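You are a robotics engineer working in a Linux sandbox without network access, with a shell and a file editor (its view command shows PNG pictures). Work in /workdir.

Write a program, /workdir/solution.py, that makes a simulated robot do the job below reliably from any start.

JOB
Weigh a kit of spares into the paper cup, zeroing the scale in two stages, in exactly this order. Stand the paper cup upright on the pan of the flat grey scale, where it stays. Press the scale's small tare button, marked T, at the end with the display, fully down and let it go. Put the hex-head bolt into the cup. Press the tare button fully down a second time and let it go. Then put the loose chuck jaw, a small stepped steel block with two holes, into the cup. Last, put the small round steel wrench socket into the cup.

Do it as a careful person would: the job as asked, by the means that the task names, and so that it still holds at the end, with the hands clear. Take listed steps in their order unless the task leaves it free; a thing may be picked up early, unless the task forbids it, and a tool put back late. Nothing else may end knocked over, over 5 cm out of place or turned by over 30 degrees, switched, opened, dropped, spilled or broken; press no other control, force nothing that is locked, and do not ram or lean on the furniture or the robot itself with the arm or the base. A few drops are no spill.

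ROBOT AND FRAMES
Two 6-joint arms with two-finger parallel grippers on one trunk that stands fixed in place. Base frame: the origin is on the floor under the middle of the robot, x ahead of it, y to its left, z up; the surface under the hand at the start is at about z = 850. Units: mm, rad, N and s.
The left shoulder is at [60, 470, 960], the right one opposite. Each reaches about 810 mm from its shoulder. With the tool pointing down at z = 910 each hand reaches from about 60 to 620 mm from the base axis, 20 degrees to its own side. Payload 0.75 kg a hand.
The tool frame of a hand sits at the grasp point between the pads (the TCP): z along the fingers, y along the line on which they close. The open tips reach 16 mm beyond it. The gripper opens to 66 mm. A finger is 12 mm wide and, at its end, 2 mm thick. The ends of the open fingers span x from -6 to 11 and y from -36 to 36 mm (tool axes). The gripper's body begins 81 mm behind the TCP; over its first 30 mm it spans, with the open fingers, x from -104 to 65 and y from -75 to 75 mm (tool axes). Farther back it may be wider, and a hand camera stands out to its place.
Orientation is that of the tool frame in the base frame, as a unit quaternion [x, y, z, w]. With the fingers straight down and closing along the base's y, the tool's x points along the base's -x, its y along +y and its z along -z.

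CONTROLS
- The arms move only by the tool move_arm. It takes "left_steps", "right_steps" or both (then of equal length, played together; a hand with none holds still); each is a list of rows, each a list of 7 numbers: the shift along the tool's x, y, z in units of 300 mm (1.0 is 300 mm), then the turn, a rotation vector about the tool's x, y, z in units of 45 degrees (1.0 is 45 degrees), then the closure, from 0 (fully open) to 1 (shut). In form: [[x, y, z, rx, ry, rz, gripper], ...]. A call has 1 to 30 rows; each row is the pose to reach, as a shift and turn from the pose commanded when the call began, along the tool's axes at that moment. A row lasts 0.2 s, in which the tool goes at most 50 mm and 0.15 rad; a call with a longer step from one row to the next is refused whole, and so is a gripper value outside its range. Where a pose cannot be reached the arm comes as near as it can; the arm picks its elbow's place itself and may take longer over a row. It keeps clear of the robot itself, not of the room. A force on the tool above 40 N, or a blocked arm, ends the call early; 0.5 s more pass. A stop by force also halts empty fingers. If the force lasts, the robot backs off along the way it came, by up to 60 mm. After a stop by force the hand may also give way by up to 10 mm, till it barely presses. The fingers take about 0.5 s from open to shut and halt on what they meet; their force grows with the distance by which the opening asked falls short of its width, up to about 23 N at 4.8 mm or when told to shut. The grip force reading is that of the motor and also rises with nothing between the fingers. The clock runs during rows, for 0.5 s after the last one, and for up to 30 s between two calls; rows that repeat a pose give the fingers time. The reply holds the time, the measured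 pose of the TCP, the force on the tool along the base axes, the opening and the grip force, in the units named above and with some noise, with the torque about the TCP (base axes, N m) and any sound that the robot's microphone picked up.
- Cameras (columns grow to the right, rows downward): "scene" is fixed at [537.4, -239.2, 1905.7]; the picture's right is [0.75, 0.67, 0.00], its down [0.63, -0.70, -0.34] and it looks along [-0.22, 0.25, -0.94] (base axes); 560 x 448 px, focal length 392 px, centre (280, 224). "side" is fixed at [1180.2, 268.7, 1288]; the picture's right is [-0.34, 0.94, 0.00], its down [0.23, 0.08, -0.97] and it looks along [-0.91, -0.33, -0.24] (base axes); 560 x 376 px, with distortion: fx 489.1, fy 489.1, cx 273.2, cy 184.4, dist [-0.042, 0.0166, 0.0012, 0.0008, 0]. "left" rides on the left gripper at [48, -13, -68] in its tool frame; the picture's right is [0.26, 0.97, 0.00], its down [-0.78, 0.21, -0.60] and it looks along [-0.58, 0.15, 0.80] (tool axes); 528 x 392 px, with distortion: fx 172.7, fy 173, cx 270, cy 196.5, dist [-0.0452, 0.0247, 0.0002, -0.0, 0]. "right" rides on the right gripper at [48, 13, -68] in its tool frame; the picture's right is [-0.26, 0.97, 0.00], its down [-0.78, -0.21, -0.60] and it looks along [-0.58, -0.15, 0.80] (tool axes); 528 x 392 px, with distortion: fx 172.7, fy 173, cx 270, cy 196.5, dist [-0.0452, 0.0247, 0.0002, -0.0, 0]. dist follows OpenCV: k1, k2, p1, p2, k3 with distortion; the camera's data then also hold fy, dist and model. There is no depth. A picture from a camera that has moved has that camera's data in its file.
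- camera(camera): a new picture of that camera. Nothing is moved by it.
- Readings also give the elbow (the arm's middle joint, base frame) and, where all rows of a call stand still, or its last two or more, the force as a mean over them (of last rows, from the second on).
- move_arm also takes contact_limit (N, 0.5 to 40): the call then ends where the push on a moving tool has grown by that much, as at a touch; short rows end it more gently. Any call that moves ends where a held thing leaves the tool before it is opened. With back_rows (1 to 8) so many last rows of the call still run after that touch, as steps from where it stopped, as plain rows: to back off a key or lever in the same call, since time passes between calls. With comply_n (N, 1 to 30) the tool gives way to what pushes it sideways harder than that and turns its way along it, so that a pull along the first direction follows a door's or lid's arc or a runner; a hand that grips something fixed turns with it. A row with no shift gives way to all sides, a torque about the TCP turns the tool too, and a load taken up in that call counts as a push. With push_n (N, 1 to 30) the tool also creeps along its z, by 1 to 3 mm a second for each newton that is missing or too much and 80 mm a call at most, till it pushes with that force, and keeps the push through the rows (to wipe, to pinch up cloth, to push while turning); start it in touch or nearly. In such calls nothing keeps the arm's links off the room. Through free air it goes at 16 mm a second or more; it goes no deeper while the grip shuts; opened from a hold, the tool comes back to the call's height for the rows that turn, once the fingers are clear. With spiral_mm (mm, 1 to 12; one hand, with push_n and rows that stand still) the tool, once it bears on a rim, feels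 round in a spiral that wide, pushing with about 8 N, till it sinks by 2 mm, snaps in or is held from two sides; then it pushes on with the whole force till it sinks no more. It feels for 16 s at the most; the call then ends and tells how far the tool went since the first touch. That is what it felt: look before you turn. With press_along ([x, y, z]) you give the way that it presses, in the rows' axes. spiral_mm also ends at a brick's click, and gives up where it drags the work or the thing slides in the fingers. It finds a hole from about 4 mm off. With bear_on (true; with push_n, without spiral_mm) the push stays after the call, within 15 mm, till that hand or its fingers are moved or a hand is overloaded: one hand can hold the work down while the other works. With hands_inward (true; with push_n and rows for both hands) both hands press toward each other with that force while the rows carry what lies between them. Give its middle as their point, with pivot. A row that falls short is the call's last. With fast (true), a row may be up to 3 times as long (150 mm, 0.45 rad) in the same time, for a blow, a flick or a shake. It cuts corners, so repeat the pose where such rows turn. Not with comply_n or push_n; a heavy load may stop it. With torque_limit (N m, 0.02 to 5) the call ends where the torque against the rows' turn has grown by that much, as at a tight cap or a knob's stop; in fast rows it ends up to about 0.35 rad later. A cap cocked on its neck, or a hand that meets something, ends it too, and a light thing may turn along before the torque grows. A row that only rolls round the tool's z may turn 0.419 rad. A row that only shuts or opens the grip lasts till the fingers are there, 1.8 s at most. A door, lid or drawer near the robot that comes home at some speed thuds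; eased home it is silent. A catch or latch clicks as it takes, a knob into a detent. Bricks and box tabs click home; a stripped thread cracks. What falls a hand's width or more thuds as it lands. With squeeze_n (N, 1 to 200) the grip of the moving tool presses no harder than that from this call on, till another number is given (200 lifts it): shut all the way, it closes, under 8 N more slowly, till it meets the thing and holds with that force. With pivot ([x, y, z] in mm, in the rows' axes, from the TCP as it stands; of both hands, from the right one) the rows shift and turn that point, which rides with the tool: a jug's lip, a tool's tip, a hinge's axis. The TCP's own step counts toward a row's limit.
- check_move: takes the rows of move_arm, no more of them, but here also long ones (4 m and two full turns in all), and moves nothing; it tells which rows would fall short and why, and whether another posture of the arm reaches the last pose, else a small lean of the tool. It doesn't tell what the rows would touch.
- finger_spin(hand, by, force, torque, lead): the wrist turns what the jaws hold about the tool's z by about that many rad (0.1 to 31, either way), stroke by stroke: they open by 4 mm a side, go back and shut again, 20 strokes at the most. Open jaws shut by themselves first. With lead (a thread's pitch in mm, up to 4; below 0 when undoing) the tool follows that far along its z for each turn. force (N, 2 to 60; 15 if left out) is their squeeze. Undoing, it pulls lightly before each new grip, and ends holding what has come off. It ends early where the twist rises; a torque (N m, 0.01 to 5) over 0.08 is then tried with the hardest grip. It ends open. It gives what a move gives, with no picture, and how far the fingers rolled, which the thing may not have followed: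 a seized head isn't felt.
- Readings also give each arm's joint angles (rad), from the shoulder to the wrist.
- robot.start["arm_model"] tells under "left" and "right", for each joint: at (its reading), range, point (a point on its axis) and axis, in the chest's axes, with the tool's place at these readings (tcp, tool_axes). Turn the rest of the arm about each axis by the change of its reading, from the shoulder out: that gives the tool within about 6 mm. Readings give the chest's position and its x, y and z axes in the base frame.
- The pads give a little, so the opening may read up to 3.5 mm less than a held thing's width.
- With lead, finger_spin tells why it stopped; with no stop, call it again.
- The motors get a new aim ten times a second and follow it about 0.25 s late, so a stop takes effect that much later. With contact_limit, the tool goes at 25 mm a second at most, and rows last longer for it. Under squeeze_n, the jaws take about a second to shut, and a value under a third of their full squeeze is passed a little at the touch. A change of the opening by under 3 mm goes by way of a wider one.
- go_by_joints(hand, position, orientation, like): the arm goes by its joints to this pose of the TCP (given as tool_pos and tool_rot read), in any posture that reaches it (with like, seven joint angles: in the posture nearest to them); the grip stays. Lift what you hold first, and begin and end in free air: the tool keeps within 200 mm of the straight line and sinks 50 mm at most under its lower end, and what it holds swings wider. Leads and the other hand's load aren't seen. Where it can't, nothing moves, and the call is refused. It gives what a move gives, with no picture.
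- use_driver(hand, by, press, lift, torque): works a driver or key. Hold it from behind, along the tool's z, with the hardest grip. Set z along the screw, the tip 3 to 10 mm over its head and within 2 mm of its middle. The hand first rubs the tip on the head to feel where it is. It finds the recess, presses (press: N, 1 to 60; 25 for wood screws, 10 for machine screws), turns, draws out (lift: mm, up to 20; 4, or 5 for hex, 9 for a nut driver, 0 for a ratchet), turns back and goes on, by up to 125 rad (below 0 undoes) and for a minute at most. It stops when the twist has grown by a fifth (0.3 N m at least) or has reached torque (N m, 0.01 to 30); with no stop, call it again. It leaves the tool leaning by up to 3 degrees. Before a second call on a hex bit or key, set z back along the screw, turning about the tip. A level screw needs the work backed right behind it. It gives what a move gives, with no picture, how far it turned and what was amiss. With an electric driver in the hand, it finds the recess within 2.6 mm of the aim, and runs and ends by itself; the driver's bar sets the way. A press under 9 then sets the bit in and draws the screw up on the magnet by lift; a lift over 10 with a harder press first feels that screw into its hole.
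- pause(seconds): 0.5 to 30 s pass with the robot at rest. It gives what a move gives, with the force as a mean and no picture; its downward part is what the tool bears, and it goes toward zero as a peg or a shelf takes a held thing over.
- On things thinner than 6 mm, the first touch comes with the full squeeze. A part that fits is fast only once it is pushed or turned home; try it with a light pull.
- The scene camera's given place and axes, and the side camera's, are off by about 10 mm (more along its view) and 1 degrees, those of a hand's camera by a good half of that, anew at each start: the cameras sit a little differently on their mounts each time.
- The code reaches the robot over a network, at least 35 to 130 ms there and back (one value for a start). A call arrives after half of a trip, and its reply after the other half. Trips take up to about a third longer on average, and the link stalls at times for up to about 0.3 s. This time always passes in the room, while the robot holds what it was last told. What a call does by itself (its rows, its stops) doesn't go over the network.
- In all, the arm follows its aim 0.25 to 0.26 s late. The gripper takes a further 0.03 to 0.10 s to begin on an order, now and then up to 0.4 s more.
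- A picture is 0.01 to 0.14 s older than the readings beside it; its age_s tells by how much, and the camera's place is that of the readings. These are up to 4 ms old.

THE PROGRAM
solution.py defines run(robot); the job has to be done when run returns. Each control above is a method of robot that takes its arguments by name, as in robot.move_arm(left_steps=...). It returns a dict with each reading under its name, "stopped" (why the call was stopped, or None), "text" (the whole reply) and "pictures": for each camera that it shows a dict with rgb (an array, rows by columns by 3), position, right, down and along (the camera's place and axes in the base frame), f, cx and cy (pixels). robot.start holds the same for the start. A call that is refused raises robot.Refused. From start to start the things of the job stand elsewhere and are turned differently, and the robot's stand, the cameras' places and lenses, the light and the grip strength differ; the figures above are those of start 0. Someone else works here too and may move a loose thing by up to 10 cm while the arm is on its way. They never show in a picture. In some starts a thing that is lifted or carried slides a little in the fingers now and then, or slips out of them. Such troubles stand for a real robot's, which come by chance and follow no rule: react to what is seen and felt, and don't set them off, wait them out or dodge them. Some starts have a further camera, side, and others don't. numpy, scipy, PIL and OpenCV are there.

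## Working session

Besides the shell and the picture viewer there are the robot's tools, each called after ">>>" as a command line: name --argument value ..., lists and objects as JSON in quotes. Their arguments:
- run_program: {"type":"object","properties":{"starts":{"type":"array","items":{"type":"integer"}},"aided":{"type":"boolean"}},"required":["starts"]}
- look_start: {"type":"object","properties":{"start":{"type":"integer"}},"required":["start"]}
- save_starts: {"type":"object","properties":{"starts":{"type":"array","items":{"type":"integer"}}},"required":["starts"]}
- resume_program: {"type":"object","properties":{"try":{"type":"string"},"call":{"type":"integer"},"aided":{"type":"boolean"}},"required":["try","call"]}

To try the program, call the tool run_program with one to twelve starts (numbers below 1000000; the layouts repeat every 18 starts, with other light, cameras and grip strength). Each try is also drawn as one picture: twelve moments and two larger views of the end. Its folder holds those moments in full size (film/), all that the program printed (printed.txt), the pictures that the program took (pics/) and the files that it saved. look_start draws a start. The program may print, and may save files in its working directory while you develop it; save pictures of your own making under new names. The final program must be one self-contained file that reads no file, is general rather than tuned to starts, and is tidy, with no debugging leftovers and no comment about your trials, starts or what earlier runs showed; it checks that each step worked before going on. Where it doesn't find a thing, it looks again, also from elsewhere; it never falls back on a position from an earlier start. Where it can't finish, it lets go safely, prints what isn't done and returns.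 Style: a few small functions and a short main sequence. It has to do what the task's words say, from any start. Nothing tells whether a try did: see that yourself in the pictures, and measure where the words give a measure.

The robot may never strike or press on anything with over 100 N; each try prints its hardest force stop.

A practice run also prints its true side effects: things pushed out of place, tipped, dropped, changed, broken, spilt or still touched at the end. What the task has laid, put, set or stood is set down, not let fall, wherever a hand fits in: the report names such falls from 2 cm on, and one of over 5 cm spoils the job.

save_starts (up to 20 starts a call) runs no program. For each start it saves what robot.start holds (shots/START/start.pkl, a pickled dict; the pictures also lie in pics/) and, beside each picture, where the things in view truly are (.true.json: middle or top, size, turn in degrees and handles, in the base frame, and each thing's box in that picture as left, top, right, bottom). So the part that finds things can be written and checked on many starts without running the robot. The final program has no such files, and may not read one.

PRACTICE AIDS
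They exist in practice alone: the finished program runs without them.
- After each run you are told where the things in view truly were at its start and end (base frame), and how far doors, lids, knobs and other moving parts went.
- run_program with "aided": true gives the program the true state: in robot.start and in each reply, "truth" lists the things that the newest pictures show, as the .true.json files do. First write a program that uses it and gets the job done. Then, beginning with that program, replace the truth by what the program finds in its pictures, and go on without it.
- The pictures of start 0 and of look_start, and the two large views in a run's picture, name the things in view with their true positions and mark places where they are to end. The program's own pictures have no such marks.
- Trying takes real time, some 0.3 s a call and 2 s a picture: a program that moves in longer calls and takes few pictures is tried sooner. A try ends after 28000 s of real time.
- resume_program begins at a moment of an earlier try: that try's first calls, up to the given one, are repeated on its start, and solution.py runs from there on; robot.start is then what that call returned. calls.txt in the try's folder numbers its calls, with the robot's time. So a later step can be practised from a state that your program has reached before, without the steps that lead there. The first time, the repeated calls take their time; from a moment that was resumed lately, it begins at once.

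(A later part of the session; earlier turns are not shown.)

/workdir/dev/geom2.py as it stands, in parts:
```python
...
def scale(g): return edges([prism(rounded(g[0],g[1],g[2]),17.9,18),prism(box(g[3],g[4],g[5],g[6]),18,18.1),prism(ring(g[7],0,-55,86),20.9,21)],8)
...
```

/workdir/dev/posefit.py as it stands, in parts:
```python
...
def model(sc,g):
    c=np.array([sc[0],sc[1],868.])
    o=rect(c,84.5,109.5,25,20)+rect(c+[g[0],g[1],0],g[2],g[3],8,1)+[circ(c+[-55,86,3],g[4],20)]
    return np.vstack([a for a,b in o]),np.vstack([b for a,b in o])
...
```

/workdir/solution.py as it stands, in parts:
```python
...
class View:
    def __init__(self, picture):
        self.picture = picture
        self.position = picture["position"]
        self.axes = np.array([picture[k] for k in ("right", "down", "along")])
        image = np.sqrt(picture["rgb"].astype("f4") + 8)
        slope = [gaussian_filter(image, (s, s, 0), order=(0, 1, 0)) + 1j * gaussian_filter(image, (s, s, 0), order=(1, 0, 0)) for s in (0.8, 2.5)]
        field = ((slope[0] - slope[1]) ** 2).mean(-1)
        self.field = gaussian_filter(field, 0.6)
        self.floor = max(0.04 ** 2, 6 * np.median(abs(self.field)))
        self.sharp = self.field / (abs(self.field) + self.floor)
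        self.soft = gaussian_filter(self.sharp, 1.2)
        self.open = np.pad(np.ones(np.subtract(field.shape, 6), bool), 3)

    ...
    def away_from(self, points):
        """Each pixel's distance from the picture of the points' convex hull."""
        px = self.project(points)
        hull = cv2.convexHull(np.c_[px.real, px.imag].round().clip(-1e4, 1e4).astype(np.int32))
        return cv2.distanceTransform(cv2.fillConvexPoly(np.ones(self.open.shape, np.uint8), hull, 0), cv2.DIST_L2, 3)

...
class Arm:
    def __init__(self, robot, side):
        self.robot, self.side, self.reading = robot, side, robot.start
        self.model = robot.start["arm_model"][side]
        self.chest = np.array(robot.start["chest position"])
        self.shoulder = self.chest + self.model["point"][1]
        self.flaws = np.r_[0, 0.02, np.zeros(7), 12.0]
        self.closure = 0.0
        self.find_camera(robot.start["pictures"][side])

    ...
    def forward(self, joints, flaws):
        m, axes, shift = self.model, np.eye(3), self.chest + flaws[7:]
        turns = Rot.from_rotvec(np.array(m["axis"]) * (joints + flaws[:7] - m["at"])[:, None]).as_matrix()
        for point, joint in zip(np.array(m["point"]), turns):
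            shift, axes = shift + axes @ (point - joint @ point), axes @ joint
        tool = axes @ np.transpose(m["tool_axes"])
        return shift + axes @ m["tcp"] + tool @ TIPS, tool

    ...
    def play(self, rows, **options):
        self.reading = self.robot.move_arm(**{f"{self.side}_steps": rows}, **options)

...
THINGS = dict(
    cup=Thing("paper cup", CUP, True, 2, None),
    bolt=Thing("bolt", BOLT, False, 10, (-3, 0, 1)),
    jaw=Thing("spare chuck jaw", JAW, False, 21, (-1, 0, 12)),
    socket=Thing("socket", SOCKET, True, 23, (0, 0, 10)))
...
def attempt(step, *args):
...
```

View /workdir/view/a.png

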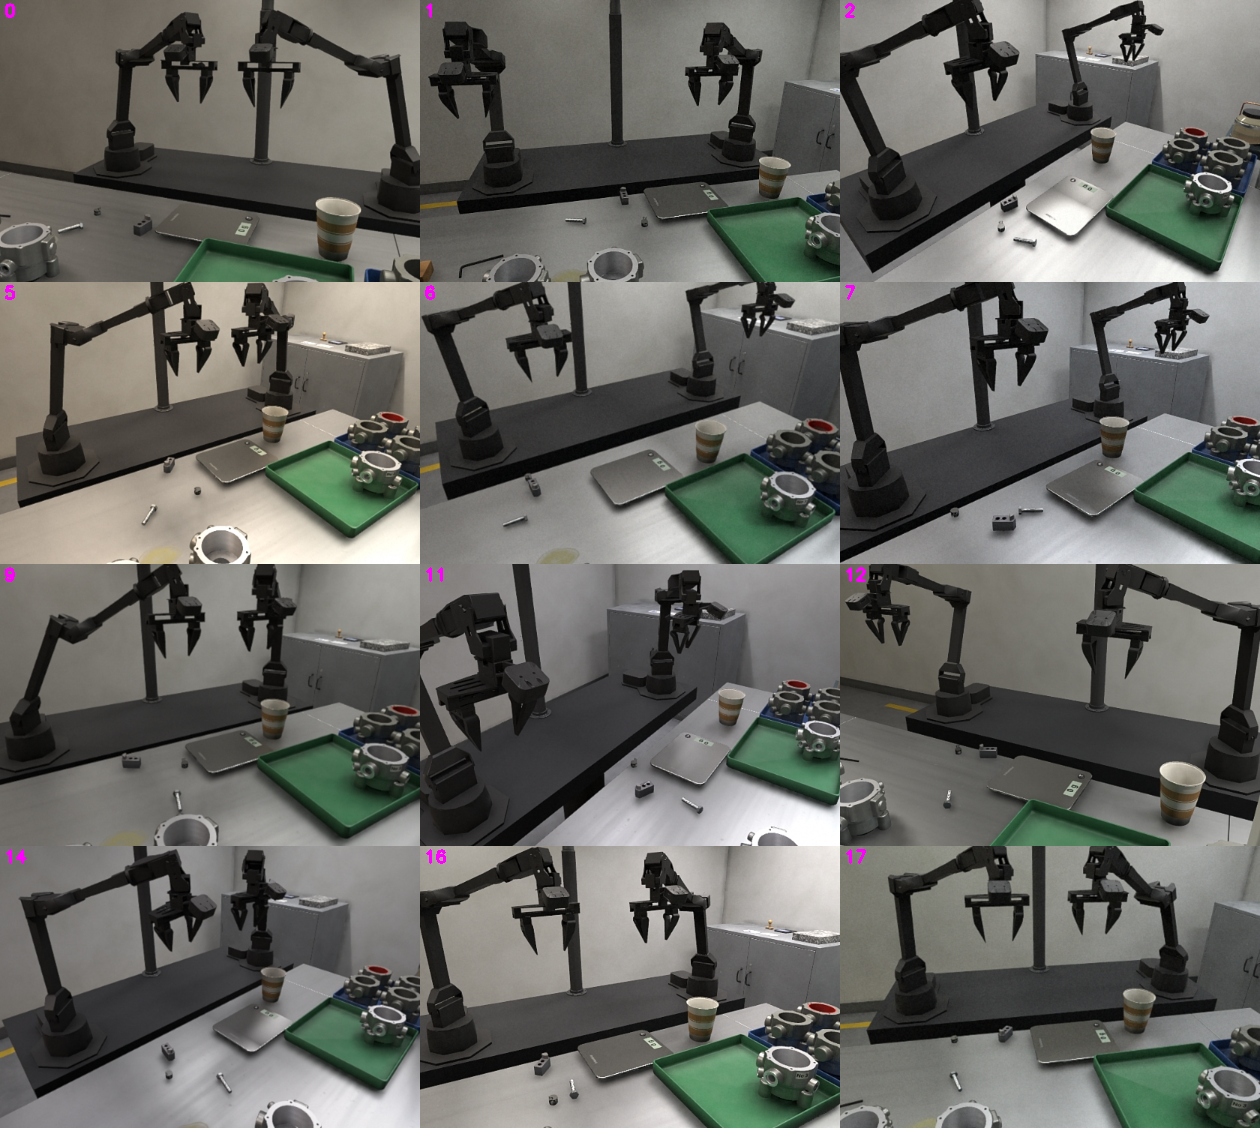

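```bash
cd /workdir/dev && cat > sol.py <<'E'
"""Weighs a kit of spares into a paper cup, zeroing the scale in two stages.

Things are found by fitting models of their edges to the pictures. Each arm first corrects its
kinematics by looking at the scale, and then steers its fingertips by the corrected model.
Lengths are in mm. A pose is (x, y, z of the foot, yaw); a pixel is a complex number.
"""
from collections import namedtuple

import cv2
import numpy as np
from scipy.ndimage import gaussian_filter, map_coordinates
from scipy.optimize import least_squares
from scipy.spatial import ConvexHull
from scipy.spatial.transform import Rotation as Rot

BENCH, PAN, CUP_HEIGHT = 850.0, 868.0, 112.0
RIM = PAN + CUP_HEIGHT
CLEAR = RIM + 45                                # fingertips and load pass over the cup at this height
PAN_MIDDLE, BUTTON = (0, -18, 18), (-55, 86, 21)  # in the scale's frame
TIPS = np.array([5.0, 0.0, 16.0])               # the fingertips in the tool frame
HAND, STRETCH = 216, 580                        # fingertips to wrist; easy reach of the wrist
UP = np.array([0.0, 0.0, 1.0])
norm = np.linalg.norm


class Trouble(Exception):
    """A step cannot be finished."""


# ---------------------------------------------------------------- geometry

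def unit(v):
    return v / norm(v, axis=-1, keepdims=True)


def turn(axis, degrees):
    return Rot.from_rotvec(np.radians(degrees) * np.asarray(axis)).as_matrix()


def grid(*axes):
    return np.stack(np.meshgrid(*axes, indexing="ij"), -1).reshape(-1, len(axes)).astype(float)


def span(half, step):
    return np.arange(-(half // step), half // step + 1) * step


def on(pose, point):
    """A point of a thing's own frame, in the base frame."""
    return pose[:3] + turn(UP, np.degrees(pose[3])) @ point


def ring(radius, z, x=0.0, y=0.0, n=16):
    a = np.arange(n) * 2 * np.pi / n
    return np.c_[x + radius * np.cos(a), y + radius * np.sin(a), np.full(n, z)]


def prism(outline, *levels):
    return np.array([(p[0], p[1], z) for p in outline for z in levels])


def closed(points):
    return np.r_[points, points[:1]]


def samples(a, b, faces, step):
    """Rows of a shape along one edge: point, tangent and the normals of the two faces that meet."""
    n = max(1, round(norm(b - a) / step))
    return [(a + (b - a) * (t + 0.5) / n, (b - a) / n, *faces) for t in range(n)]


def edges(pieces, step):
    """The shape of a solid made of convex pieces."""
    rows = []
    for corners in pieces:
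        hull = ConvexHull(corners)
        for i, k in np.ndindex(hull.neighbors.shape):
            j = hull.neighbors[i, k]
            faces = hull.equations[[i, j], :3]
            if i < j and faces[0] @ faces[1] < 0.9999:
                rows += samples(*corners[np.delete(hull.simplices[i], k)], faces, step)
    return np.array(rows)


def lines(paths, step):
    """The shape of lines that show from every side."""
    return np.array([row for path in paths for a, b in zip(path, path[1:]) for row in samples(a, b, (UP, -UP), step)])


def placed(shape, pose):
    """The shape at a pose, or at each of many poses."""
    pose = np.asarray(pose, float)[..., None, None, :]
    c, s = np.cos(pose[..., 3]), np.sin(pose[..., 3])
    x, y, z = np.moveaxis(shape, -1, 0)
    out = np.stack(np.broadcast_arrays(c * x - s * y, s * x + c * y, z), -1)
    out[..., :1, :] += pose[..., :3]
    return out


# ---------------------------------------------------------------- the things

def scale_shape():
    corners = ring(18.4, 18) @ turn(UP, 11.25).T
    corners[:, :2] += np.sign(corners[:, :2]) * [66.8, 91.2]
    display = prism([(-30.1, 74.5), (30.7, 74.5), (30.7, 97.1), (-30.1, 97.1)], 18)
    button = ring(9.4, 0) + BUTTON
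    return np.r_[lines([closed(corners)], 10), lines([closed(display), closed(button)], 5)]


def bolt_pieces():
    head, shank = prism(ring(9.8, 0, n=6), -29, -22), prism(ring(5, 0), -22, 29)
    return [piece[:, [2, 0, 1]] @ turn((0, 1, 0), 4).T + 7 * UP for piece in (head, shank)]


def jaw_pieces():
    body = [(25, 10.5), (25, -10.5), (-19, 10.5), (-19, -10.5), (-25, 0.5), (-25, -0.5)]
    step = [(-12, 10.5), (-12, -10.5), (-9.5, 0), (-22, 3), (-22, -3)]
    holes = [prism(ring(4.7, 0, x, n=10), 25.9, 26) for x in (0, 14)]
    return [prism(body, 0, 26), prism(step, 26, 36)] + holes


# least: the score that counts as seen; the jaws close along the thing's y, on its width, at grip_at
Thing = namedtuple("Thing", "name shape round least width grip_at", defaults=(None, None))
SCALE = Thing("scale", scale_shape(), False, 0.3)
CUP = Thing("paper cup", edges([np.r_[ring(29, 0, n=32), ring(44.5, CUP_HEIGHT, n=32)]], 12), True, 0.2)
BOLT = Thing("bolt", edges(bolt_pieces(), 5), False, 0.35, 10, (-3, 0, 4))
JAW = Thing("chuck jaw", edges(jaw_pieces(), 5), False, 0.35, 21, (-1, 0, 12))
SOCKET = Thing("socket", edges([prism(ring(10, 0, n=20), 0, 14)], 4), True, 0.45, 23, (0, 0, 10))

# a finger's end and the gripper's body, from the fingertips in the tool's axes
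FINGER = np.array([(7.2, 15.4, -20), (5.2, 0, 0), (-5.2, 0, 0), (-12.2, 1.8, -20)])
OUTLINE = [(-109, 28), (-109, -28), (-40, -75), (30, -75), (60, -32), (60, 32), (30, 75), (-40, 75)]
BODY = prism(lines([closed(prism(OUTLINE, 0))], 25)[:, 0], -95, -125)


# ---------------------------------------------------------------- seeing

class View:
    """A picture as a field of edges: strength and doubled direction, as a complex number."""

    def __init__(self, picture):
        self.picture = picture
        self.position = picture["position"]
        self.axes = np.array([picture[k] for k in ("right", "down", "along")])
        image = np.sqrt(picture["rgb"].astype("f4") + 8)
        fine, coarse = (gaussian_filter(image, (s, s, 0), (0, 1, 0)) + 1j * gaussian_filter(image, (s, s, 0), (1, 0, 0))
                        for s in (0.8, 2.5))
        self.field = gaussian_filter(((fine - coarse) ** 2).mean(-1), 0.6)
        self.floor = max(0.04 ** 2, 6 * np.median(abs(self.field)))
        self.sharp = self.field / (abs(self.field) + self.floor)
        self.soft = gaussian_filter(self.sharp, 1.2)
        self.open = np.pad(np.ones(np.subtract(self.field.shape, 6), bool), 3)

    def project(self, points):
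        p = self.picture
        local = (points - self.position) @ self.axes.T
        z = (local[..., 0] + 1j * local[..., 1]) / np.maximum(local[..., 2], 1)
        k, r2 = p.get("dist", (0, 0)), np.minimum(z.real ** 2 + z.imag ** 2, 4)
        return p["f"] * z * (1 + k[0] * r2 + k[1] * r2 ** 2) + p["cx"] - 0.5 + 1j * (p["cy"] - 0.5)

    def at(self, image, px):
        h, w = image.shape
        return image[np.clip(np.rint(px.imag), 0, h - 1).astype(int), np.clip(np.rint(px.real), 0, w - 1).astype(int)]

    def away_from(self, points):
        """Each pixel's distance from the picture of the points' convex hull."""
        px = self.project(points)
        hull = cv2.convexHull(np.c_[px.real, px.imag].round().clip(-1e4, 1e4).astype(np.int32))
        return cv2.distanceTransform(cv2.fillConvexPoly(np.ones(self.open.shape, np.uint8), hull, 0), cv2.DIST_L2, 3)

    def clutter(self, shape):
        """How busy the picture is just outside the shape."""
        away = self.away_from(shape[:, 0])
        band = (away > 3) & (away < 9) & self.open
        return abs(self.sharp[band]).sum() / (band.sum() + 1)

    def trace(self, shape):
        """Each sample's pixel, normal and length in the picture (0 where it makes no visible edge)."""
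        point, tangent, face1, face2 = np.moveaxis(shape, -2, 0)
        sight = self.position - point
        front1, front2 = (face1 * sight).sum(-1) > 0, (face2 * sight).sum(-1) > 0
        drawn = (front1 != front2) | front1 & ((face1 * face2).sum(-1) < 0.85)
        px = self.project(point)
        normal = 10j * (self.project(point + 0.1 * tangent) - px) + 1e-9
        return px, normal / abs(normal), drawn * abs(normal)

    def score(self, shape, field):
        """How well the picture's edges follow the shape's, from -1 to 1."""
        px, normal, length = self.trace(shape)
        seen = length * self.at(self.open, px)
        match = (self.at(field, px) / normal ** 2).real
        return (match * seen).sum(-1) / np.maximum(seen.sum(-1), 0.7 * length.sum(-1) + 1)

    def snap(self, shape, reach):
        """The edge within reach (pixels) of each sample, and a weight that measures across it."""
        px, normal, length = self.trace(shape)
        steps = np.arange(-reach, reach + 0.1, 0.2)
        probe = px[:, None] + normal[:, None] * steps
        match = (map_coordinates(self.field, [probe.imag, probe.real], order=1) / normal[:, None] ** 2).real
        best = (gaussian_filter(match, (0, 2)) * np.exp(-(steps / reach) ** 2)).argmax(1)
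        strength = np.maximum(match[np.arange(len(px)), best], 0)
        weight = strength / (strength + self.floor) * np.sqrt(np.minimum(length / 3, 1)) * self.at(self.open, px)
        return px + normal * steps[best], weight / normal


def fit(scene, start, spread, reaches=(4, 3, 2), found=None):
    """The x near start for which the (view, shape) pairs of scene(x) lie best on the edges found."""
    def misfit(x):
        gaps = np.concatenate([((view.project(shape[:, 0]) - px) * across).real
                               for (view, shape), (px, across) in zip(scene(x), found)])
        return np.r_[gaps / (1 + 2 * gaps ** 2) ** 0.25, (x - start) / spread]

    x = np.array(start, float)
    for reach in reaches:
        found = found or [view.snap(shape, reach) for view, shape in scene(x)]
        x, found = least_squares(misfit, x, x_scale=spread, max_nfev=15).x, None
    return x


def rank(view, shape, poses):
    """The poses that fit best, best first: all are tried on a few samples, the better ones on more."""
    order = np.random.default_rng(0).permutation(len(shape))
    for share in (6, 2, 1):
        part = shape[order[:len(shape) // share]]
        chunks = np.array_split(poses, len(poses) // 500 + 1)
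        scores = np.concatenate([view.score(placed(part, chunk), view.soft) for chunk in chunks])
        poses = poses[np.argsort(-scores)[:max(500, len(poses) // 10)]]
    return poses


def refine(view, shape, pose, rise=0.3):
    """The score and the pose after a fit that may change the height by about rise."""
    pose = fit(lambda p: [(view, placed(shape, p))], pose, np.array([20, 20, rise, 0.3]))
    return view.score(placed(shape, pose), view.sharp), pose


def sightings(view, thing, centre, half, level):
    """(score, pose) of the places within half of centre where the thing may rest on level, best first."""
    shape, step = thing.shape, 2 * norm(view.position - centre[:3]) / view.picture["f"]
    radius = norm(shape[:, 0, :2], axis=1).max()
    spots = grid(centre[0] + span(half, step), centre[1] + span(half, step), 0, 0)
    spots[:, 2] = level(spots)
    keep = view.at(view.open, view.project(placed(shape[::len(shape) // 12], spots)[:, :, 0])).mean(1) > 0.4
    if radius < 35:
        near = view.project(spots[:, None, :3] + np.r_[ring(10, 10, n=8), ring(5, 20, n=4)])
        keep &= abs(view.at(view.soft, near)).mean(1) > 0.1
    yaws = 0 if thing.round else np.arange(0, 2 * np.pi, 1.3 * step / radius)
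    poses, found = rank(view, shape, (spots[keep, None] + grid(0, 0, 0, yaws)).reshape(-1, 4)), []
    while len(poses) and len(found) < 10:
        score, pose = refine(view, shape, poses[0])
        found.append((score - view.clutter(placed(shape, pose)), pose))
        poses = poses[norm(poses[:, :2] - poses[0, :2], axis=1) > 3 * step]
    return sorted(found, key=lambda f: -f[0])


# ---------------------------------------------------------------- moving

class Arm:
    """One arm, steered by its fingertips' place and the tool's axes (as columns)."""

    def __init__(self, robot, side):
        self.robot, self.side, self.reading = robot, side, robot.start
        self.model = robot.start["arm_model"][side]
        self.chest = np.array(robot.start["chest position"])
        self.flaws = np.r_[0, 0.02, np.zeros(7), 12, np.zeros(3)]  # joint offsets, shift, the lens's tilt
        self.sign = np.sign(self.shoulder[1])
        self.closure = 0.0
        self.find_lens(robot.start["pictures"][side])

    @property
    def shoulder(self):
        return self.chest + self.model["point"][1] + self.flaws[7:10]

    @property
    def gap(self):
        return self.reading[f"{self.side}_finger_gap"]

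    @property
    def joints(self):
        return np.array(self.reading[f"{self.side}_joint angles"])

    def find_lens(self, picture):
        """Where the hand's camera sits, from how it sees the fingertips."""
        right, along = unit(np.array([(0.256 * self.sign, 0.9667, 0), (-0.577, 0.153 * self.sign, 0.802)]))
        view = View(picture)
        view.position = np.array([48, -13 * self.sign, -68]) - TIPS
        view.axes = np.array([right, np.cross(along, right), along])
        finger = FINGER + (0, self.gap / 2 + 0.5, 0)
        shape = lines([finger, finger * (1, -1, 1)], 2)
        shift = rank(view, shape, grid(span(14, 1.5), span(14, 1.5), span(16, 2), 0))[0]
        shift = fit(lambda p: [(view, placed(shape, p))], shift, np.array([20, 20, 20, 1e-4]), (3, 2))
        self.lens, self.lens_axes = view.position - shift[:3], view.axes

    def forward(self, joints, flaws):
        m, axes, shift = self.model, np.eye(3), self.chest + flaws[7:10]
        turns = Rot.from_rotvec(np.array(m["axis"]) * (joints + flaws[:7] - m["at"])[:, None]).as_matrix()
        for point, joint in zip(np.array(m["point"]), turns):
            shift, axes = shift + axes @ (point - joint @ point), axes @ joint
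        tool = axes @ np.transpose(m["tool_axes"])
        return shift + axes @ m["tcp"] + tool @ TIPS, tool

    def pose(self):
        return self.forward(self.joints, self.flaws)

    def outward(self, point):
        return unit((point - self.shoulder) * (1, 1, 0))

    def attitude(self, point, twist=0, lean=0):
        """Fingers down, twisted about the vertical and then leaning away from the shoulder (degrees)."""
        x, y, _ = self.outward(point)
        return turn((y, -x, 0), lean) @ turn(UP, np.degrees(np.arctan2(y, x)) + twist) @ np.diag([-1, 1, -1])

    def lean_for(self, point, back=0):
        """The least lean with which the fingers easily come to within back of the point."""
        for lean in range(70):
            if norm(point - (HAND + back) * self.attitude(point, 0, lean)[:, 2] - self.shoulder) < STRETCH:
                break
        return lean

    def upright(self, point):
        return self.attitude(point, 0, self.lean_for(point))

    def play(self, rows, **options):
        self.reading = self.robot.move_arm(**{f"{self.side}_steps": rows}, **options)

    def move(self, tips, axes, step=35):
        """Shifts the command by what is missing; returns how far off the fingertips still are."""
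        here, now = self.pose()
        shift = Rot.from_quat(self.reading[f"{self.side}_tool_rot"]).inv().apply(tips - here)
        spin = Rot.from_matrix(now.T @ axes).as_rotvec()
        n = int(1 + max(norm(shift) / step, norm(spin) / 0.12))
        rows = [[*(shift * t / 300), *(spin * t * 4 / np.pi), self.closure] for t in np.arange(1, n + 1) / n]
        self.play(rows[:30], pivot=TIPS.tolist())
        return norm(self.pose()[0] - tips)

    def reach(self, tips, axes, within=6, step=35):
        return any(self.move(tips, axes, step) < within for _ in range(3))

    def lower(self, tips, axes, heights):
        """Comes down in stages, since the soft joints overshoot long moves; False if something is in the way."""
        for height in (*heights, 0):
            off = self.move(tips + height * UP, axes, 15)
        return off < 3 or self.move(tips, axes) < 8

    def rise(self, height):
        tips = self.pose()[0]
        if tips[2] < height - 8:
            tips[2] = height
            self.reach(tips, self.upright(tips), 12)

    def grip(self, gap):
        self.closure = float(np.clip(1 - gap / 66, 0, 1))
        self.play([[0] * 6 + [self.closure]] * 2)

    def park(self):
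        spot = self.shoulder + (200, -45 * self.sign, 180)
        if norm(self.pose()[0] - spot) > 50:
            self.rise(CLEAR)
            self.move(spot, self.attitude(spot))

    def aim(self, view, flaws):
        """Gives a view of the hand's camera the place that it has with these flaws."""
        tips, axes = self.forward(view.joints, flaws)
        axes = axes @ Rot.from_rotvec(flaws[10:]).as_matrix()
        view.position, view.axes = tips + axes @ self.lens, self.lens_axes @ axes.T
        return view

    def look(self):
        """A view from the hand, with the fingers masked."""
        view = View(self.robot.camera(camera=self.side)["pictures"][self.side])
        view.joints = self.joints
        self.aim(view, self.flaws)
        tips, axes = self.pose()
        finger = np.r_[FINGER[1:3], FINGER[[0, 3]] * (2.4, 3.5, 3.5)] + (0, self.gap / 2, 0)
        for sign in (1, -1):
            view.open &= view.away_from(tips + finger * (1, sign, 1) @ axes.T) > 4
        return view

    def look_at(self, point, distance, twist=0, lean=0):
        axes = self.attitude(point, twist, max(lean, self.lean_for(point, distance)))
        self.move(point - distance * axes[:, 2], axes)
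        view = self.look()
        view.target = point
        return view

    def calibrate(self, scale):
        """Fits the flaws so that views from several postures all show the scale at its pose."""
        shape, start, views, found = placed(SCALE.shape, scale), self.flaws, [], []
        spread = np.r_[0.02, 0.004, 0.004, 0.004, 0.012, 0.006, 0.012, 10, 10, 2, 0.0024, 0.0024, 0.0024]
        for distance, twist, lean in ((260, 0, 0), (190, 60, 0), (190, -60, 0), (240, 0, 35), (150, 0, 0)):
            view = self.look_at(scale[:3] + 18 * UP, distance, twist, lean)
            half = (90, 60, 60, 25, 25)[len(views)]
            poses = scale + grid(span(half, 4), span(half, 4), span(15, 15), span(0.18, 0.03))
            score, pose = refine(view, SCALE.shape, rank(view, SCALE.shape, poses)[0], 20)
            if score > 0.4:
                views.append(view)
                found.append(view.snap(placed(SCALE.shape, pose), 3))
                self.flaws = fit(lambda flaws: [(self.aim(v, flaws), shape) for v in views], start, spread, found=found)
        return len(views) >= 3


# ---------------------------------------------------------------- the bench

class Bench:
    """The two arms and what they know of the things before them."""

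    def __init__(self, robot):
        self.robot, self.arms = robot, (Arm(robot, "left"), Arm(robot, "right"))
        self.scale, self.cup, self.views = None, None, []

    def off_scale(self, points):
        local = (points[..., :2] - self.scale[:2]) @ turn(UP, np.degrees(self.scale[3]))[:2, :2]
        return (abs(local) - (85, 110)).max(-1)

    def level(self, points):
        return np.where(self.off_scale(points) < 0, PAN, BENCH)

    def park(self, but=None):
        for arm in self.arms:
            if arm is not but:
                arm.park()

    def arm_for(self, point):
        """The arm that has the point near, and best on its own side of the pan; the other one is parked."""
        side = np.sign(point[1] - on(self.scale, PAN_MIDDLE)[1])
        arm = min(self.arms, key=lambda a: norm(point[:3] - a.shoulder) + 120 * (a.sign != side))
        self.park(arm)
        return arm

    def spot(self, view, thing, near, half):
        """The thing's pose within half of near, or None if the view doesn't show it there."""
        found = sightings(view, thing, near, half, self.level)
        return found[0][1] if found and found[0][0] > thing.least else None

    def survey(self, shift):
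        """Each hand looks over its half of the bench; shift gives other points of view."""
        self.views = []
        for arm in self.arms[::-1]:
            self.park(arm)
            for bearing, distance in ((0, 400), (25, 500), (25, 330), (55, 400)):
                point = arm.shoulder + turn(UP, -arm.sign * (bearing + 10 * shift)) @ (distance + 40 * abs(shift), 0, 0)
                self.views.append(arm.look_at(np.r_[point[:2], BENCH], 200, 40 * shift))

    def hints(self, thing):
        """The three places of the survey that look most like the thing."""
        found, places = [f for view in self.views for f in sightings(view, thing, view.target, 200, self.level)], []
        for score, pose in sorted(found, key=lambda f: -f[0]):
            if score > thing.least - 0.15 and all(norm(pose[:2] - other[:2]) > 40 for other in places):
                places.append(pose)
        return places[:3]

    def find(self, thing):
        """Yields an arm and the thing's pose as that arm has just seen it, anew for each attempt."""
        for shift in (None, 0, 1, -1)[not self.views:]:
            if shift is not None:
                self.survey(shift)
            for pose in self.hints(thing):
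                for _ in range(3):
                    arm = self.arm_for(pose)
                    view = arm.look_at(pose[:3], 260, 0, 25) if thing is CUP else arm.look_at(pose[:3], 180)
                    pose = self.spot(view, thing, pose, 130)
                    if pose is None:
                        break
                    yield arm, pose

    def free_attitude(self, arm, tips, headings, gap):
        """The most upright tool axes, of these headings, that are in reach and clear of cup and scale."""
        out = arm.outward(tips)
        heading, bearing, lean = np.radians(grid(headings, np.arange(0, 360, 30), np.arange(0, 41, 4))).T
        tilt = Rot.from_rotvec(lean[:, None] * np.c_[np.cos(bearing), np.sin(bearing), 0 * lean])
        axes = (tilt * Rot.from_rotvec(heading[:, None] * UP)).as_matrix() * (-1, 1, -1)
        twist = abs(np.angle(np.exp(1j * heading) / (out[0] + 1j * out[1]), deg=True))
        body = tips + BODY @ axes.transpose(0, 2, 1)
        fingers = tips + grid((-8, 7), (-1, 1), -10) * (1, gap / 2 + 9, 1) @ axes.transpose(0, 2, 1)
        to_cup = np.maximum(norm(body[..., :2] - self.cup[:2], axis=-1) - 45, body[..., 2] - RIM).min(1)
        to_scale = np.maximum(self.off_scale(fingers), fingers[..., 2] - PAN).min(1)
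        stretch = norm(tips + 50 * UP - HAND * axes[:, :, 2] - arm.shoulder, axis=1)
        faults = np.maximum([twist - 120, 5 - to_scale, 3 * (18 - to_cup), 3 * (stretch - STRETCH)], 0).sum(0)
        return axes[(np.degrees(lean + abs(axes[:, 2, 1])) + twist / 20 + faults).argmin()]

    def pan_spot(self):
        """A place for the cup, well on the pan, that both arms reach."""
        offsets = grid(span(24, 4), span(24, 4), 0)
        spots = on(self.scale, PAN_MIDDLE) + offsets
        far = [norm((spots - arm.shoulder)[:, :2], axis=1) - easy for arm, easy in zip(self.arms, (610, 565))]
        return spots[(np.maximum(far, 0).sum(0) + 0.3 * norm(offsets, axis=1)).argmin()]

    def cup_on_pan(self, view, near):
        """Whether the view shows the cup upright with its whole foot on the pan."""
        cup = self.spot(view, CUP, near, 45)
        if cup is None or (abs((cup[:3] - on(self.scale, PAN_MIDDLE))[:2]) > (44, 41)).any():
            return False
        self.cup = cup
        return True


# ---------------------------------------------------------------- the steps

def find_scale(bench):
    """Finds the scale, from above or else from a hand, and calibrates both arms on it."""
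    middle = np.array([420, 0, BENCH])
    for arm in (None, *bench.arms):
        bench.park()
        view = arm.look_at(middle, 360) if arm else View(bench.robot.camera(camera="scene")["pictures"]["scene"])
        for score, pose in sightings(view, SCALE, middle, 240, lambda points: BENCH)[:1]:
            bench.scale = pose
            if score > SCALE.least and all(bench.park(a) or a.calibrate(pose) for a in bench.arms):
                return
    raise Trouble("the scale wasn't found")


def pinch(arm, foot, lean):
    """Fingertips and axes that pinch the cup's wall, at the side as seen from the shoulder."""
    out = arm.outward(foot)
    axes = turn(out, -7) @ arm.attitude(foot, 0, lean)
    return foot + (CUP_HEIGHT - 9) * UP + 42 * np.cross(UP, out) + 4 * out + 9 * axes[:, 2], axes


def carry_cup(bench, arm, pose, goal):
    """One attempt to take the cup by its rim and set it down at the goal."""
    lean = max(arm.lean_for(pinch(arm, foot + 25 * UP, 0)[0]) for foot in (goal, pose[:3]))
    tips, axes = pinch(arm, pose[:3], lean)
    arm.move(tips + 35 * UP - 100 * axes[:, 2], axes)
    arm.move(tips + 20 * UP - 70 * axes[:, 2], axes)
    pose = bench.spot(arm.look(), CUP, pose, 20)
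    if pose is None:
        return
    tips, axes = pinch(arm, pose[:3], lean)
    arm.closure = 0.5
    if arm.lower(tips, axes, (50, 30, 12)):
        arm.grip(0)
        arm.reach(tips + (PAN + 20 - pose[2]) * UP, axes, step=15)
        tips, axes = pinch(arm, goal, lean)
        if arm.gap > 0.8:
            arm.reach(tips + 20 * UP, axes, 10, 20)
        if arm.gap > 0.8:
            arm.lower(tips - UP, axes, (10,))
    arm.grip(40)
    tips, axes = arm.pose()
    arm.reach(tips + 30 * UP - 60 * axes[:, 2], axes, 15, 15)
    arm.closure = 0


def stand_cup(bench):
    for arm, pose in bench.find(CUP):
        goal = bench.pan_spot()
        carry_cup(bench, arm, pose, goal)
        if any(bench.cup_on_pan(arm.look_at(goal, 260, twist, 25), goal) for twist in (0, 40)):
            return
    raise Trouble("the cup wasn't seen upright on the pan")


def press_tare(bench):
    """Presses the button till it clicks, and once more so that it is fully down."""
    for _ in range(3):
        button = on(bench.scale, BUTTON)
        arm = bench.arm_for(button)
        axes = bench.free_attitude(arm, button, np.arange(0, 360, 15), 0)
        arm.reach(button - 190 * axes[:, 2], axes, 25)
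        arm.move(button - 70 * axes[:, 2], axes)
        view = arm.look()
        panel = SCALE.shape[SCALE.shape[:, 0, 1] > 50]
        poses = bench.scale + grid(span(16, 1.5), span(16, 1.5), span(6, 6), 0)
        score, seen = refine(view, panel, rank(view, panel, poses)[0], 5)
        clicked = score > 0.35 and push(arm, on(seen, BUTTON), axes)
        arm.closure = 0
        arm.reach(button - 170 * axes[:, 2], axes, 15)
        if clicked:
            return
    raise Trouble("the tare button didn't click")


def push(arm, button, axes):
    arm.grip(0)
    for height in (35, 18, 10):
        arm.move(button + height * UP, axes, 15)
    clicked = False
    for _ in range(7):
        arm.move(button - 2 * UP, axes, 8)
        if clicked:
            break
        clicked = "click" in arm.reading["text"]
    arm.reach(button + 30 * UP, axes, 15, 15)
    return clicked


def pick(bench, arm, part, pose):
    """One attempt to lift the part clear of the cup; returns whether the hand holds it."""
    def grasp(pose):
        tips, headings = on(pose, part.grip_at), np.arange(0, 360, 15 if part.round else 180)
        return tips, bench.free_attitude(arm, tips, np.degrees(pose[3]) + headings, part.width + 20)

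    tips, axes = grasp(pose)
    arm.move(tips + 90 * UP - 60 * axes[:, 2], axes)
    arm.reach(tips + 55 * UP, axes, 10)
    pose = bench.spot(arm.look(), part, pose, 20)
    if pose is not None:
        tips, axes = grasp(pose)
        arm.closure = 1 - (part.width + 20) / 66
        if arm.lower(tips, axes, (40, 25, 10)):
            arm.grip(0)
    arm.reach(tips + 60 * UP, axes, 15, 15)
    arm.rise(CLEAR)
    return holds(arm, part)


def holds(arm, part):
    return arm.closure == 1 and arm.gap > part.width / 2


def drop_in(bench, arm, part):
    """Lowers the part into the cup as far as the fingers fit, and lets go; False if it was lost before."""
    above = bench.cup[:3] + (CUP_HEIGHT + 45) * UP
    arm.reach(above, arm.upright(above), 10, 25)
    if not holds(arm, part):
        return False
    if not bench.cup_on_pan(arm.look(), bench.cup):
        raise Trouble("the cup isn't on the pan")
    rim = bench.cup[:3] + CUP_HEIGHT * UP
    depth = (55 - 0.75 * arm.gap) * (1 - arm.lean_for(rim) / 70)
    arm.lower(rim - depth * UP, arm.upright(rim), (depth + 20, depth - 10, 10))
    arm.grip(arm.gap + 5)
    arm.reach(rim - 10 * UP, arm.upright(rim), 10, 15)
    arm.grip(44)
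    arm.rise(CLEAR)
    return True


def put_in(bench, part):
    for arm, pose in bench.find(part):
        done = pick(bench, arm, part, pose) and drop_in(bench, arm, part)
        arm.closure = 0
        if done:
            if not any(bench.cup_on_pan(arm.look_at(bench.cup[:3], 240, twist), bench.cup) for twist in (0, 40)):
                raise Trouble("the cup isn't on the pan")
            return
    raise Trouble(f"the {part.name} wasn't found or couldn't be held")


def run(robot):
    bench = Bench(robot)
    steps = [("find the scale", find_scale),
             ("stand the cup on the pan", stand_cup),
             ("tare", press_tare),
             ("put in the bolt", put_in, BOLT),
             ("tare again", press_tare),
             ("put in the chuck jaw", put_in, JAW),
             ("put in the socket", put_in, SOCKET)]
    try:
        while steps:
            _, step, *things = steps[0]
            step(bench, *things)
            steps.pop(0)
    except (Trouble, robot.Refused) as why:
        print(f"Stopped: {why}. Not done: {', '.join(step[0] for step in steps)}.")
    bench.park()
E
cat > dbg.py <<'E'


# ======================= DEBUG =======================
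import pickle, time, traceback
LOG, NOTES, TRUE, OFF = [], [], {}, np.zeros(3)
ALIAS = {"scale": "parts scale", "chuck jaw": "spare chuck jaw"}
np.set_printoptions(suppress=True, linewidth=200, precision=2)


def note(text):
    NOTES.append(str(text))


def _brief(t):
    return f"{t['name'][-6:]} {[int(c) for c in t['centre']]} yaw {t['yaw']:.0f} tilt {t['tilt']} z {[int(c) for c in t['foot_top_z']]}"


def _truth(r):
    for t in r.get("truth", []) or []:
        old = TRUE.get(t["name"])
        if old and "tilt" in t and (norm(np.subtract(t["centre"], old["centre"])) > 2.5 or abs(t["tilt"] - old["tilt"]) > 2):
            note(f"  TRUE {_brief(t)}")
        TRUE[t["name"]] = t


def _wrap(owner, name, after):
    old = getattr(owner, name) if owner else globals()[name]

    def new(*a, **k):
        r = old(*a, **k)
        try:
            after(r, *a, **k)
        except Exception:
            note("dbg " + traceback.format_exc()[-300:])
        return r
    setattr(owner, name, new) if owner else globals().__setitem__(name, new)


def _move(r, self, tips, axes, *a, **k):
    p, A = self.pose()
    note(f"    {self.side[0]} to {np.round(tips - OFF)} err {(p - tips).round(1)} {np.degrees(Rot.from_matrix(A @ axes.T).as_rotvec()).round(1)} F {np.round(self.reading[self.side + '_wrist_force'])} gap {self.gap} t {self.reading['clock']} #{self.robot.n}")


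def _play(r, self, rows, **k):
    extra = [l for l in self.reading["text"].split("\n") if l and not l.startswith(("left_", "right_", "chest", "clock", "left joints", "right joints", "stops so far"))]
    if extra or self.reading["stopped"]:
        note(f"  !! #{self.robot.n} {self.reading['stopped'] or ''} {extra}"[:200])


def _look(v, self):
    v.id = len(LOG)
    LOG.append(dict(cam=self.side, pic=v.picture, joints=v.joints, flaws=self.flaws.copy(), lens=self.lens, gap=float(self.gap), position=v.position, axes=v.axes, truth=dict(TRUE), n=self.robot.n, off=OFF.copy()))


def _sight(found, view, thing, centre, half, level):
    t = TRUE.get(ALIAS.get(thing.name, thing.name))
    if not t:
        return note(f"  see {getattr(view, 'id', 'S')} {thing.name[-6:]} h{half} " + " ".join(f"{s:.2f} {p.round(1)}" for s, p in found[:2]))
    if thing is SCALE and found:
        OFF[:2] = found[0][1][:2] - t["centre"][:2]
    true = np.r_[np.add(t["centre"], OFF)[:2], t["foot_top_z"][0], np.radians(t["yaw"] - 180 * (thing is SCALE))]
    hit = [(s, p) for s, p in found if norm(p[:2] - true[:2]) < 25]
    miss = [(s, p) for s, p in found if norm(p[:2] - true[:2]) >= 25]
    text = f"{'  ' * (half == 200)}  see {getattr(view, 'id', 'S')} {thing.name[-6:]} h{half}"
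    if hit:
        d = hit[0][1] - true
        text += f" HIT {hit[0][0]:.2f} {d[:3].round(1)} {(np.degrees(d[3]) + 180) % 360 - 180:.0f}"
    if miss:
        text += f" false {miss[0][0]:.2f} {(miss[0][1][:2] - OFF[:2]).round()}"
    note(text + (f" off {OFF}" if thing is SCALE else ""))


_wrap(Arm, "move", _move)
_wrap(Arm, "play", _play)
_wrap(Arm, "look", _look)
_wrap(Arm, "grip", lambda r, self, gap: note(f"  grip {gap:.0f} -> {self.gap} #{self.robot.n}"))
_wrap(Arm, "calibrate", lambda r, self, scale: note(f"  cal {r} {np.degrees(self.flaws[[0, 1, 3, 4, 5, 6]]).round(1)} {self.flaws[7:10].round()} {np.degrees(self.flaws[10:]).round(1)}"))
_wrap(None, "sightings", _sight)
_wrap(Bench, "survey", lambda r, self, shift: note(f"SURVEY {shift}"))
_wrap(Bench, "free_attitude", lambda A, self, arm, tips, *a: note(f"    plan lean {np.degrees(np.arccos(-A[2, 2])):.0f} side {np.degrees(A[2, 1]):.0f}"))
for _n in ("find_scale", "carry_cup", "stand_cup", "press_tare", "push", "pick", "drop_in", "put_in"):
    if _n in globals():
        _wrap(None, _n, lambda r, *a, _n=_n: note(f"{_n.upper()} {[x.name for x in a if isinstance(x, Thing)] or ''} {r} #{SPY[0].n}"))
SPY = []


class Spy:
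    def __init__(self, robot):
        self.r, self.start, self.Refused, self.n = robot, robot.start, robot.Refused, 0
        SPY.append(self)
        _truth(robot.start)

    def move_arm(self, **k):
        self.n += 1
        return self.r.move_arm(**k)

    def camera(self, camera):
        self.n += 1
        r = self.r.camera(camera=camera)
        _truth(r)
        if camera in ("scene", "side"):
            LOG.append(dict(cam=camera, pic=r["pictures"][camera], truth=dict(TRUE), n=self.n))
        return r

    def __getattr__(self, k):
        self.n += 1
        return getattr(self.r, k)


_run = run


def run(robot):
    t = time.time()
    try:
        _run(Spy(robot))
    except Exception:
        note(traceback.format_exc())
        print(traceback.format_exc()[-600:])
    finally:
        note(f"real {time.time() - t:.0f} cpu {time.process_time():.0f}")
        pickle.dump(dict(log=LOG, start=robot.start), open("log.pkl", "wb"))
        open("notes.txt", "w").write("\n".join(NOTES))
E
cat > n.sh <<'E'
#!/bin/bash
# n.sh RUN [max indent] [width]
sed -e "s/\.0\b//g" -e "s/\([0-9]\)\.\([] ]\)/\1\2/g" -e "s/\([^ ]\)  */\1 /g" -e "s/\[ /[/g" -e "s/ \]/]/g" /workdir/runs/$1/notes.txt | grep -v "^ \{$((${2:-2}+1)),\}" | cut -c1-${3:-150}
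E
cat sol.py dbg.py > ../solution.py && cd .. && python3 -c "import solution" && echo ok
```

```text
ok
```

>>> run_program --starts '[21,22]' --aided true

```text
start 21: the program ran to its end; ended at 361 s after 212 calls; force stops 0; side effects: none; picture: runs/009_start21/film.png
truly, at the start (base frame, mm): paper cup middle [341.0, 337.0, 906.0], turned 176.0 degrees; parts scale pan top [372.0, 32.0, 868.0], turned -180.0 degrees; parts scale tare button middle [317.0, 136.0, 869.0], slid to -0.0 (shut 0.0, open 2.0); bolt middle [557.0, -189.0, 859.0], turned -80.0 degrees; spare chuck jaw middle [337.0, -134.0, 868.0], turned -108.0 degrees; socket middle [443.0, -227.0, 864.0], turned 78.0 degrees; parts scale middle [372.0, 50.0, 859.0], turned -180.0 degrees; hex key middle [522.0, -500.0, 852.0], turned -78.0 degrees; pin gauge middle [537.0, -626.0, 893.0], turned -90.0 degrees; pin gauge middle [537.0, -658.0, 893.0], turned -90.0 degrees; pin gauge middle [537.0, -690.0, 893.0], turned -90.0 degrees; pin gauge middle [537.0, -722.0, 893.0], turned -90.0 degrees; pin gauge block middle [537.0, -690.0, 865.0], turned -90.0 degrees; machined pump housing middle [649.0, -400.0, 894.0], turned -114.0 degrees
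truly, at the end (base frame, mm): paper cup middle [361.0, 8.0, 924.0], turned 147.0 degrees; parts scale pan top [372.0, 32.0, 868.0], turned 180.0 degrees; parts scale tare button middle [317.0, 136.0, 869.0], slid to -0.0 (shut 0.0, open 2.0); bolt middle [361.0, 8.0, 889.0], turned -124.0 degrees; spare chuck jaw middle [358.0, 5.0, 912.0], turned -124.0 degrees; socket middle [345.0, -5.0, 930.0], turned 117.0 degrees; raw casting middle [537.0, 477.0, 898.0], turned -87.0 degrees; hex key middle [522.0, -500.0, 852.0], turned -78.0 degrees; red-marked casting middle [536.0, 614.0, 898.0], turned -92.0 degrees
truly, parts that move: parts scale tare button slides from 0 (shut) to 2 (open) mm: -0 at the start, -0 to 2 on the way, -0 at the end; left table drawer slides from 0 (shut) to 320 (open) mm: 0 at the start, 0 to 0 on the way, 0 at the end; right table drawer slides from 0 (shut) to 320 (open) mm: 0 at the start, 0 to 0 on the way, 0 at the end
solution.py:736: RuntimeWarning: invalid value encountered in arccos
  _wrap(Bench, "free_attitude", lambda A, self, arm, tips, *a: note(f"    plan lean {np.degrees(np.arccos(-A[2, 2])):.0f} side {np.degrees(A[2, 1]):.0f}"))

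start 22: the program ran to its end; ended at 346 s after 194 calls; force stops 1, the hardest at 40 N; side effects: none; picture: runs/009_start22/film.png
truly, at the start (base frame, mm): paper cup middle [421.0, 221.0, 906.0], turned 52.0 degrees; parts scale pan top [420.0, -18.0, 868.0], turned -180.0 degrees; parts scale tare button middle [365.0, 86.0, 869.0], slid to -0.0 (shut 0.0, open 2.0); bolt middle [466.0, -330.0, 859.0], turned 133.0 degrees; spare chuck jaw middle [301.0, -96.0, 868.0], turned -108.0 degrees; socket middle [485.0, -244.0, 864.0], turned -53.0 degrees; parts scale middle [420.0, 0.0, 859.0], turned -180.0 degrees
truly, at the end (base frame, mm): paper cup middle [405.0, -29.0, 924.0], turned 40.0 degrees; parts scale pan top [420.0, -18.0, 868.0], turned 180.0 degrees; parts scale tare button middle [365.0, 86.0, 869.0], slid to -0.0 (shut 0.0, open 2.0); bolt middle [404.0, -29.0, 892.0], turned -129.0 degrees; spare chuck jaw middle [402.0, -34.0, 914.0], turned -133.0 degrees; socket middle [399.0, -36.0, 935.0], turned -8.0 degrees; raw casting middle [585.0, 427.0, 898.0], turned -87.0 degrees; red-marked casting middle [584.0, 564.0, 898.0], turned -92.0 degrees
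truly, parts that move: parts scale tare button slides from 0 (shut) to 2 (open) mm: -0 at the start, -0 to 2 on the way, -0 at the end; left table drawer slides from 0 (shut) to 320 (open) mm: 0 at the start, 0 to 0 on the way, 0 at the end; right table drawer slides from 0 (shut) to 320 (open) mm: 0 at the start, 0 to 0 on the way, 0 at the end
```

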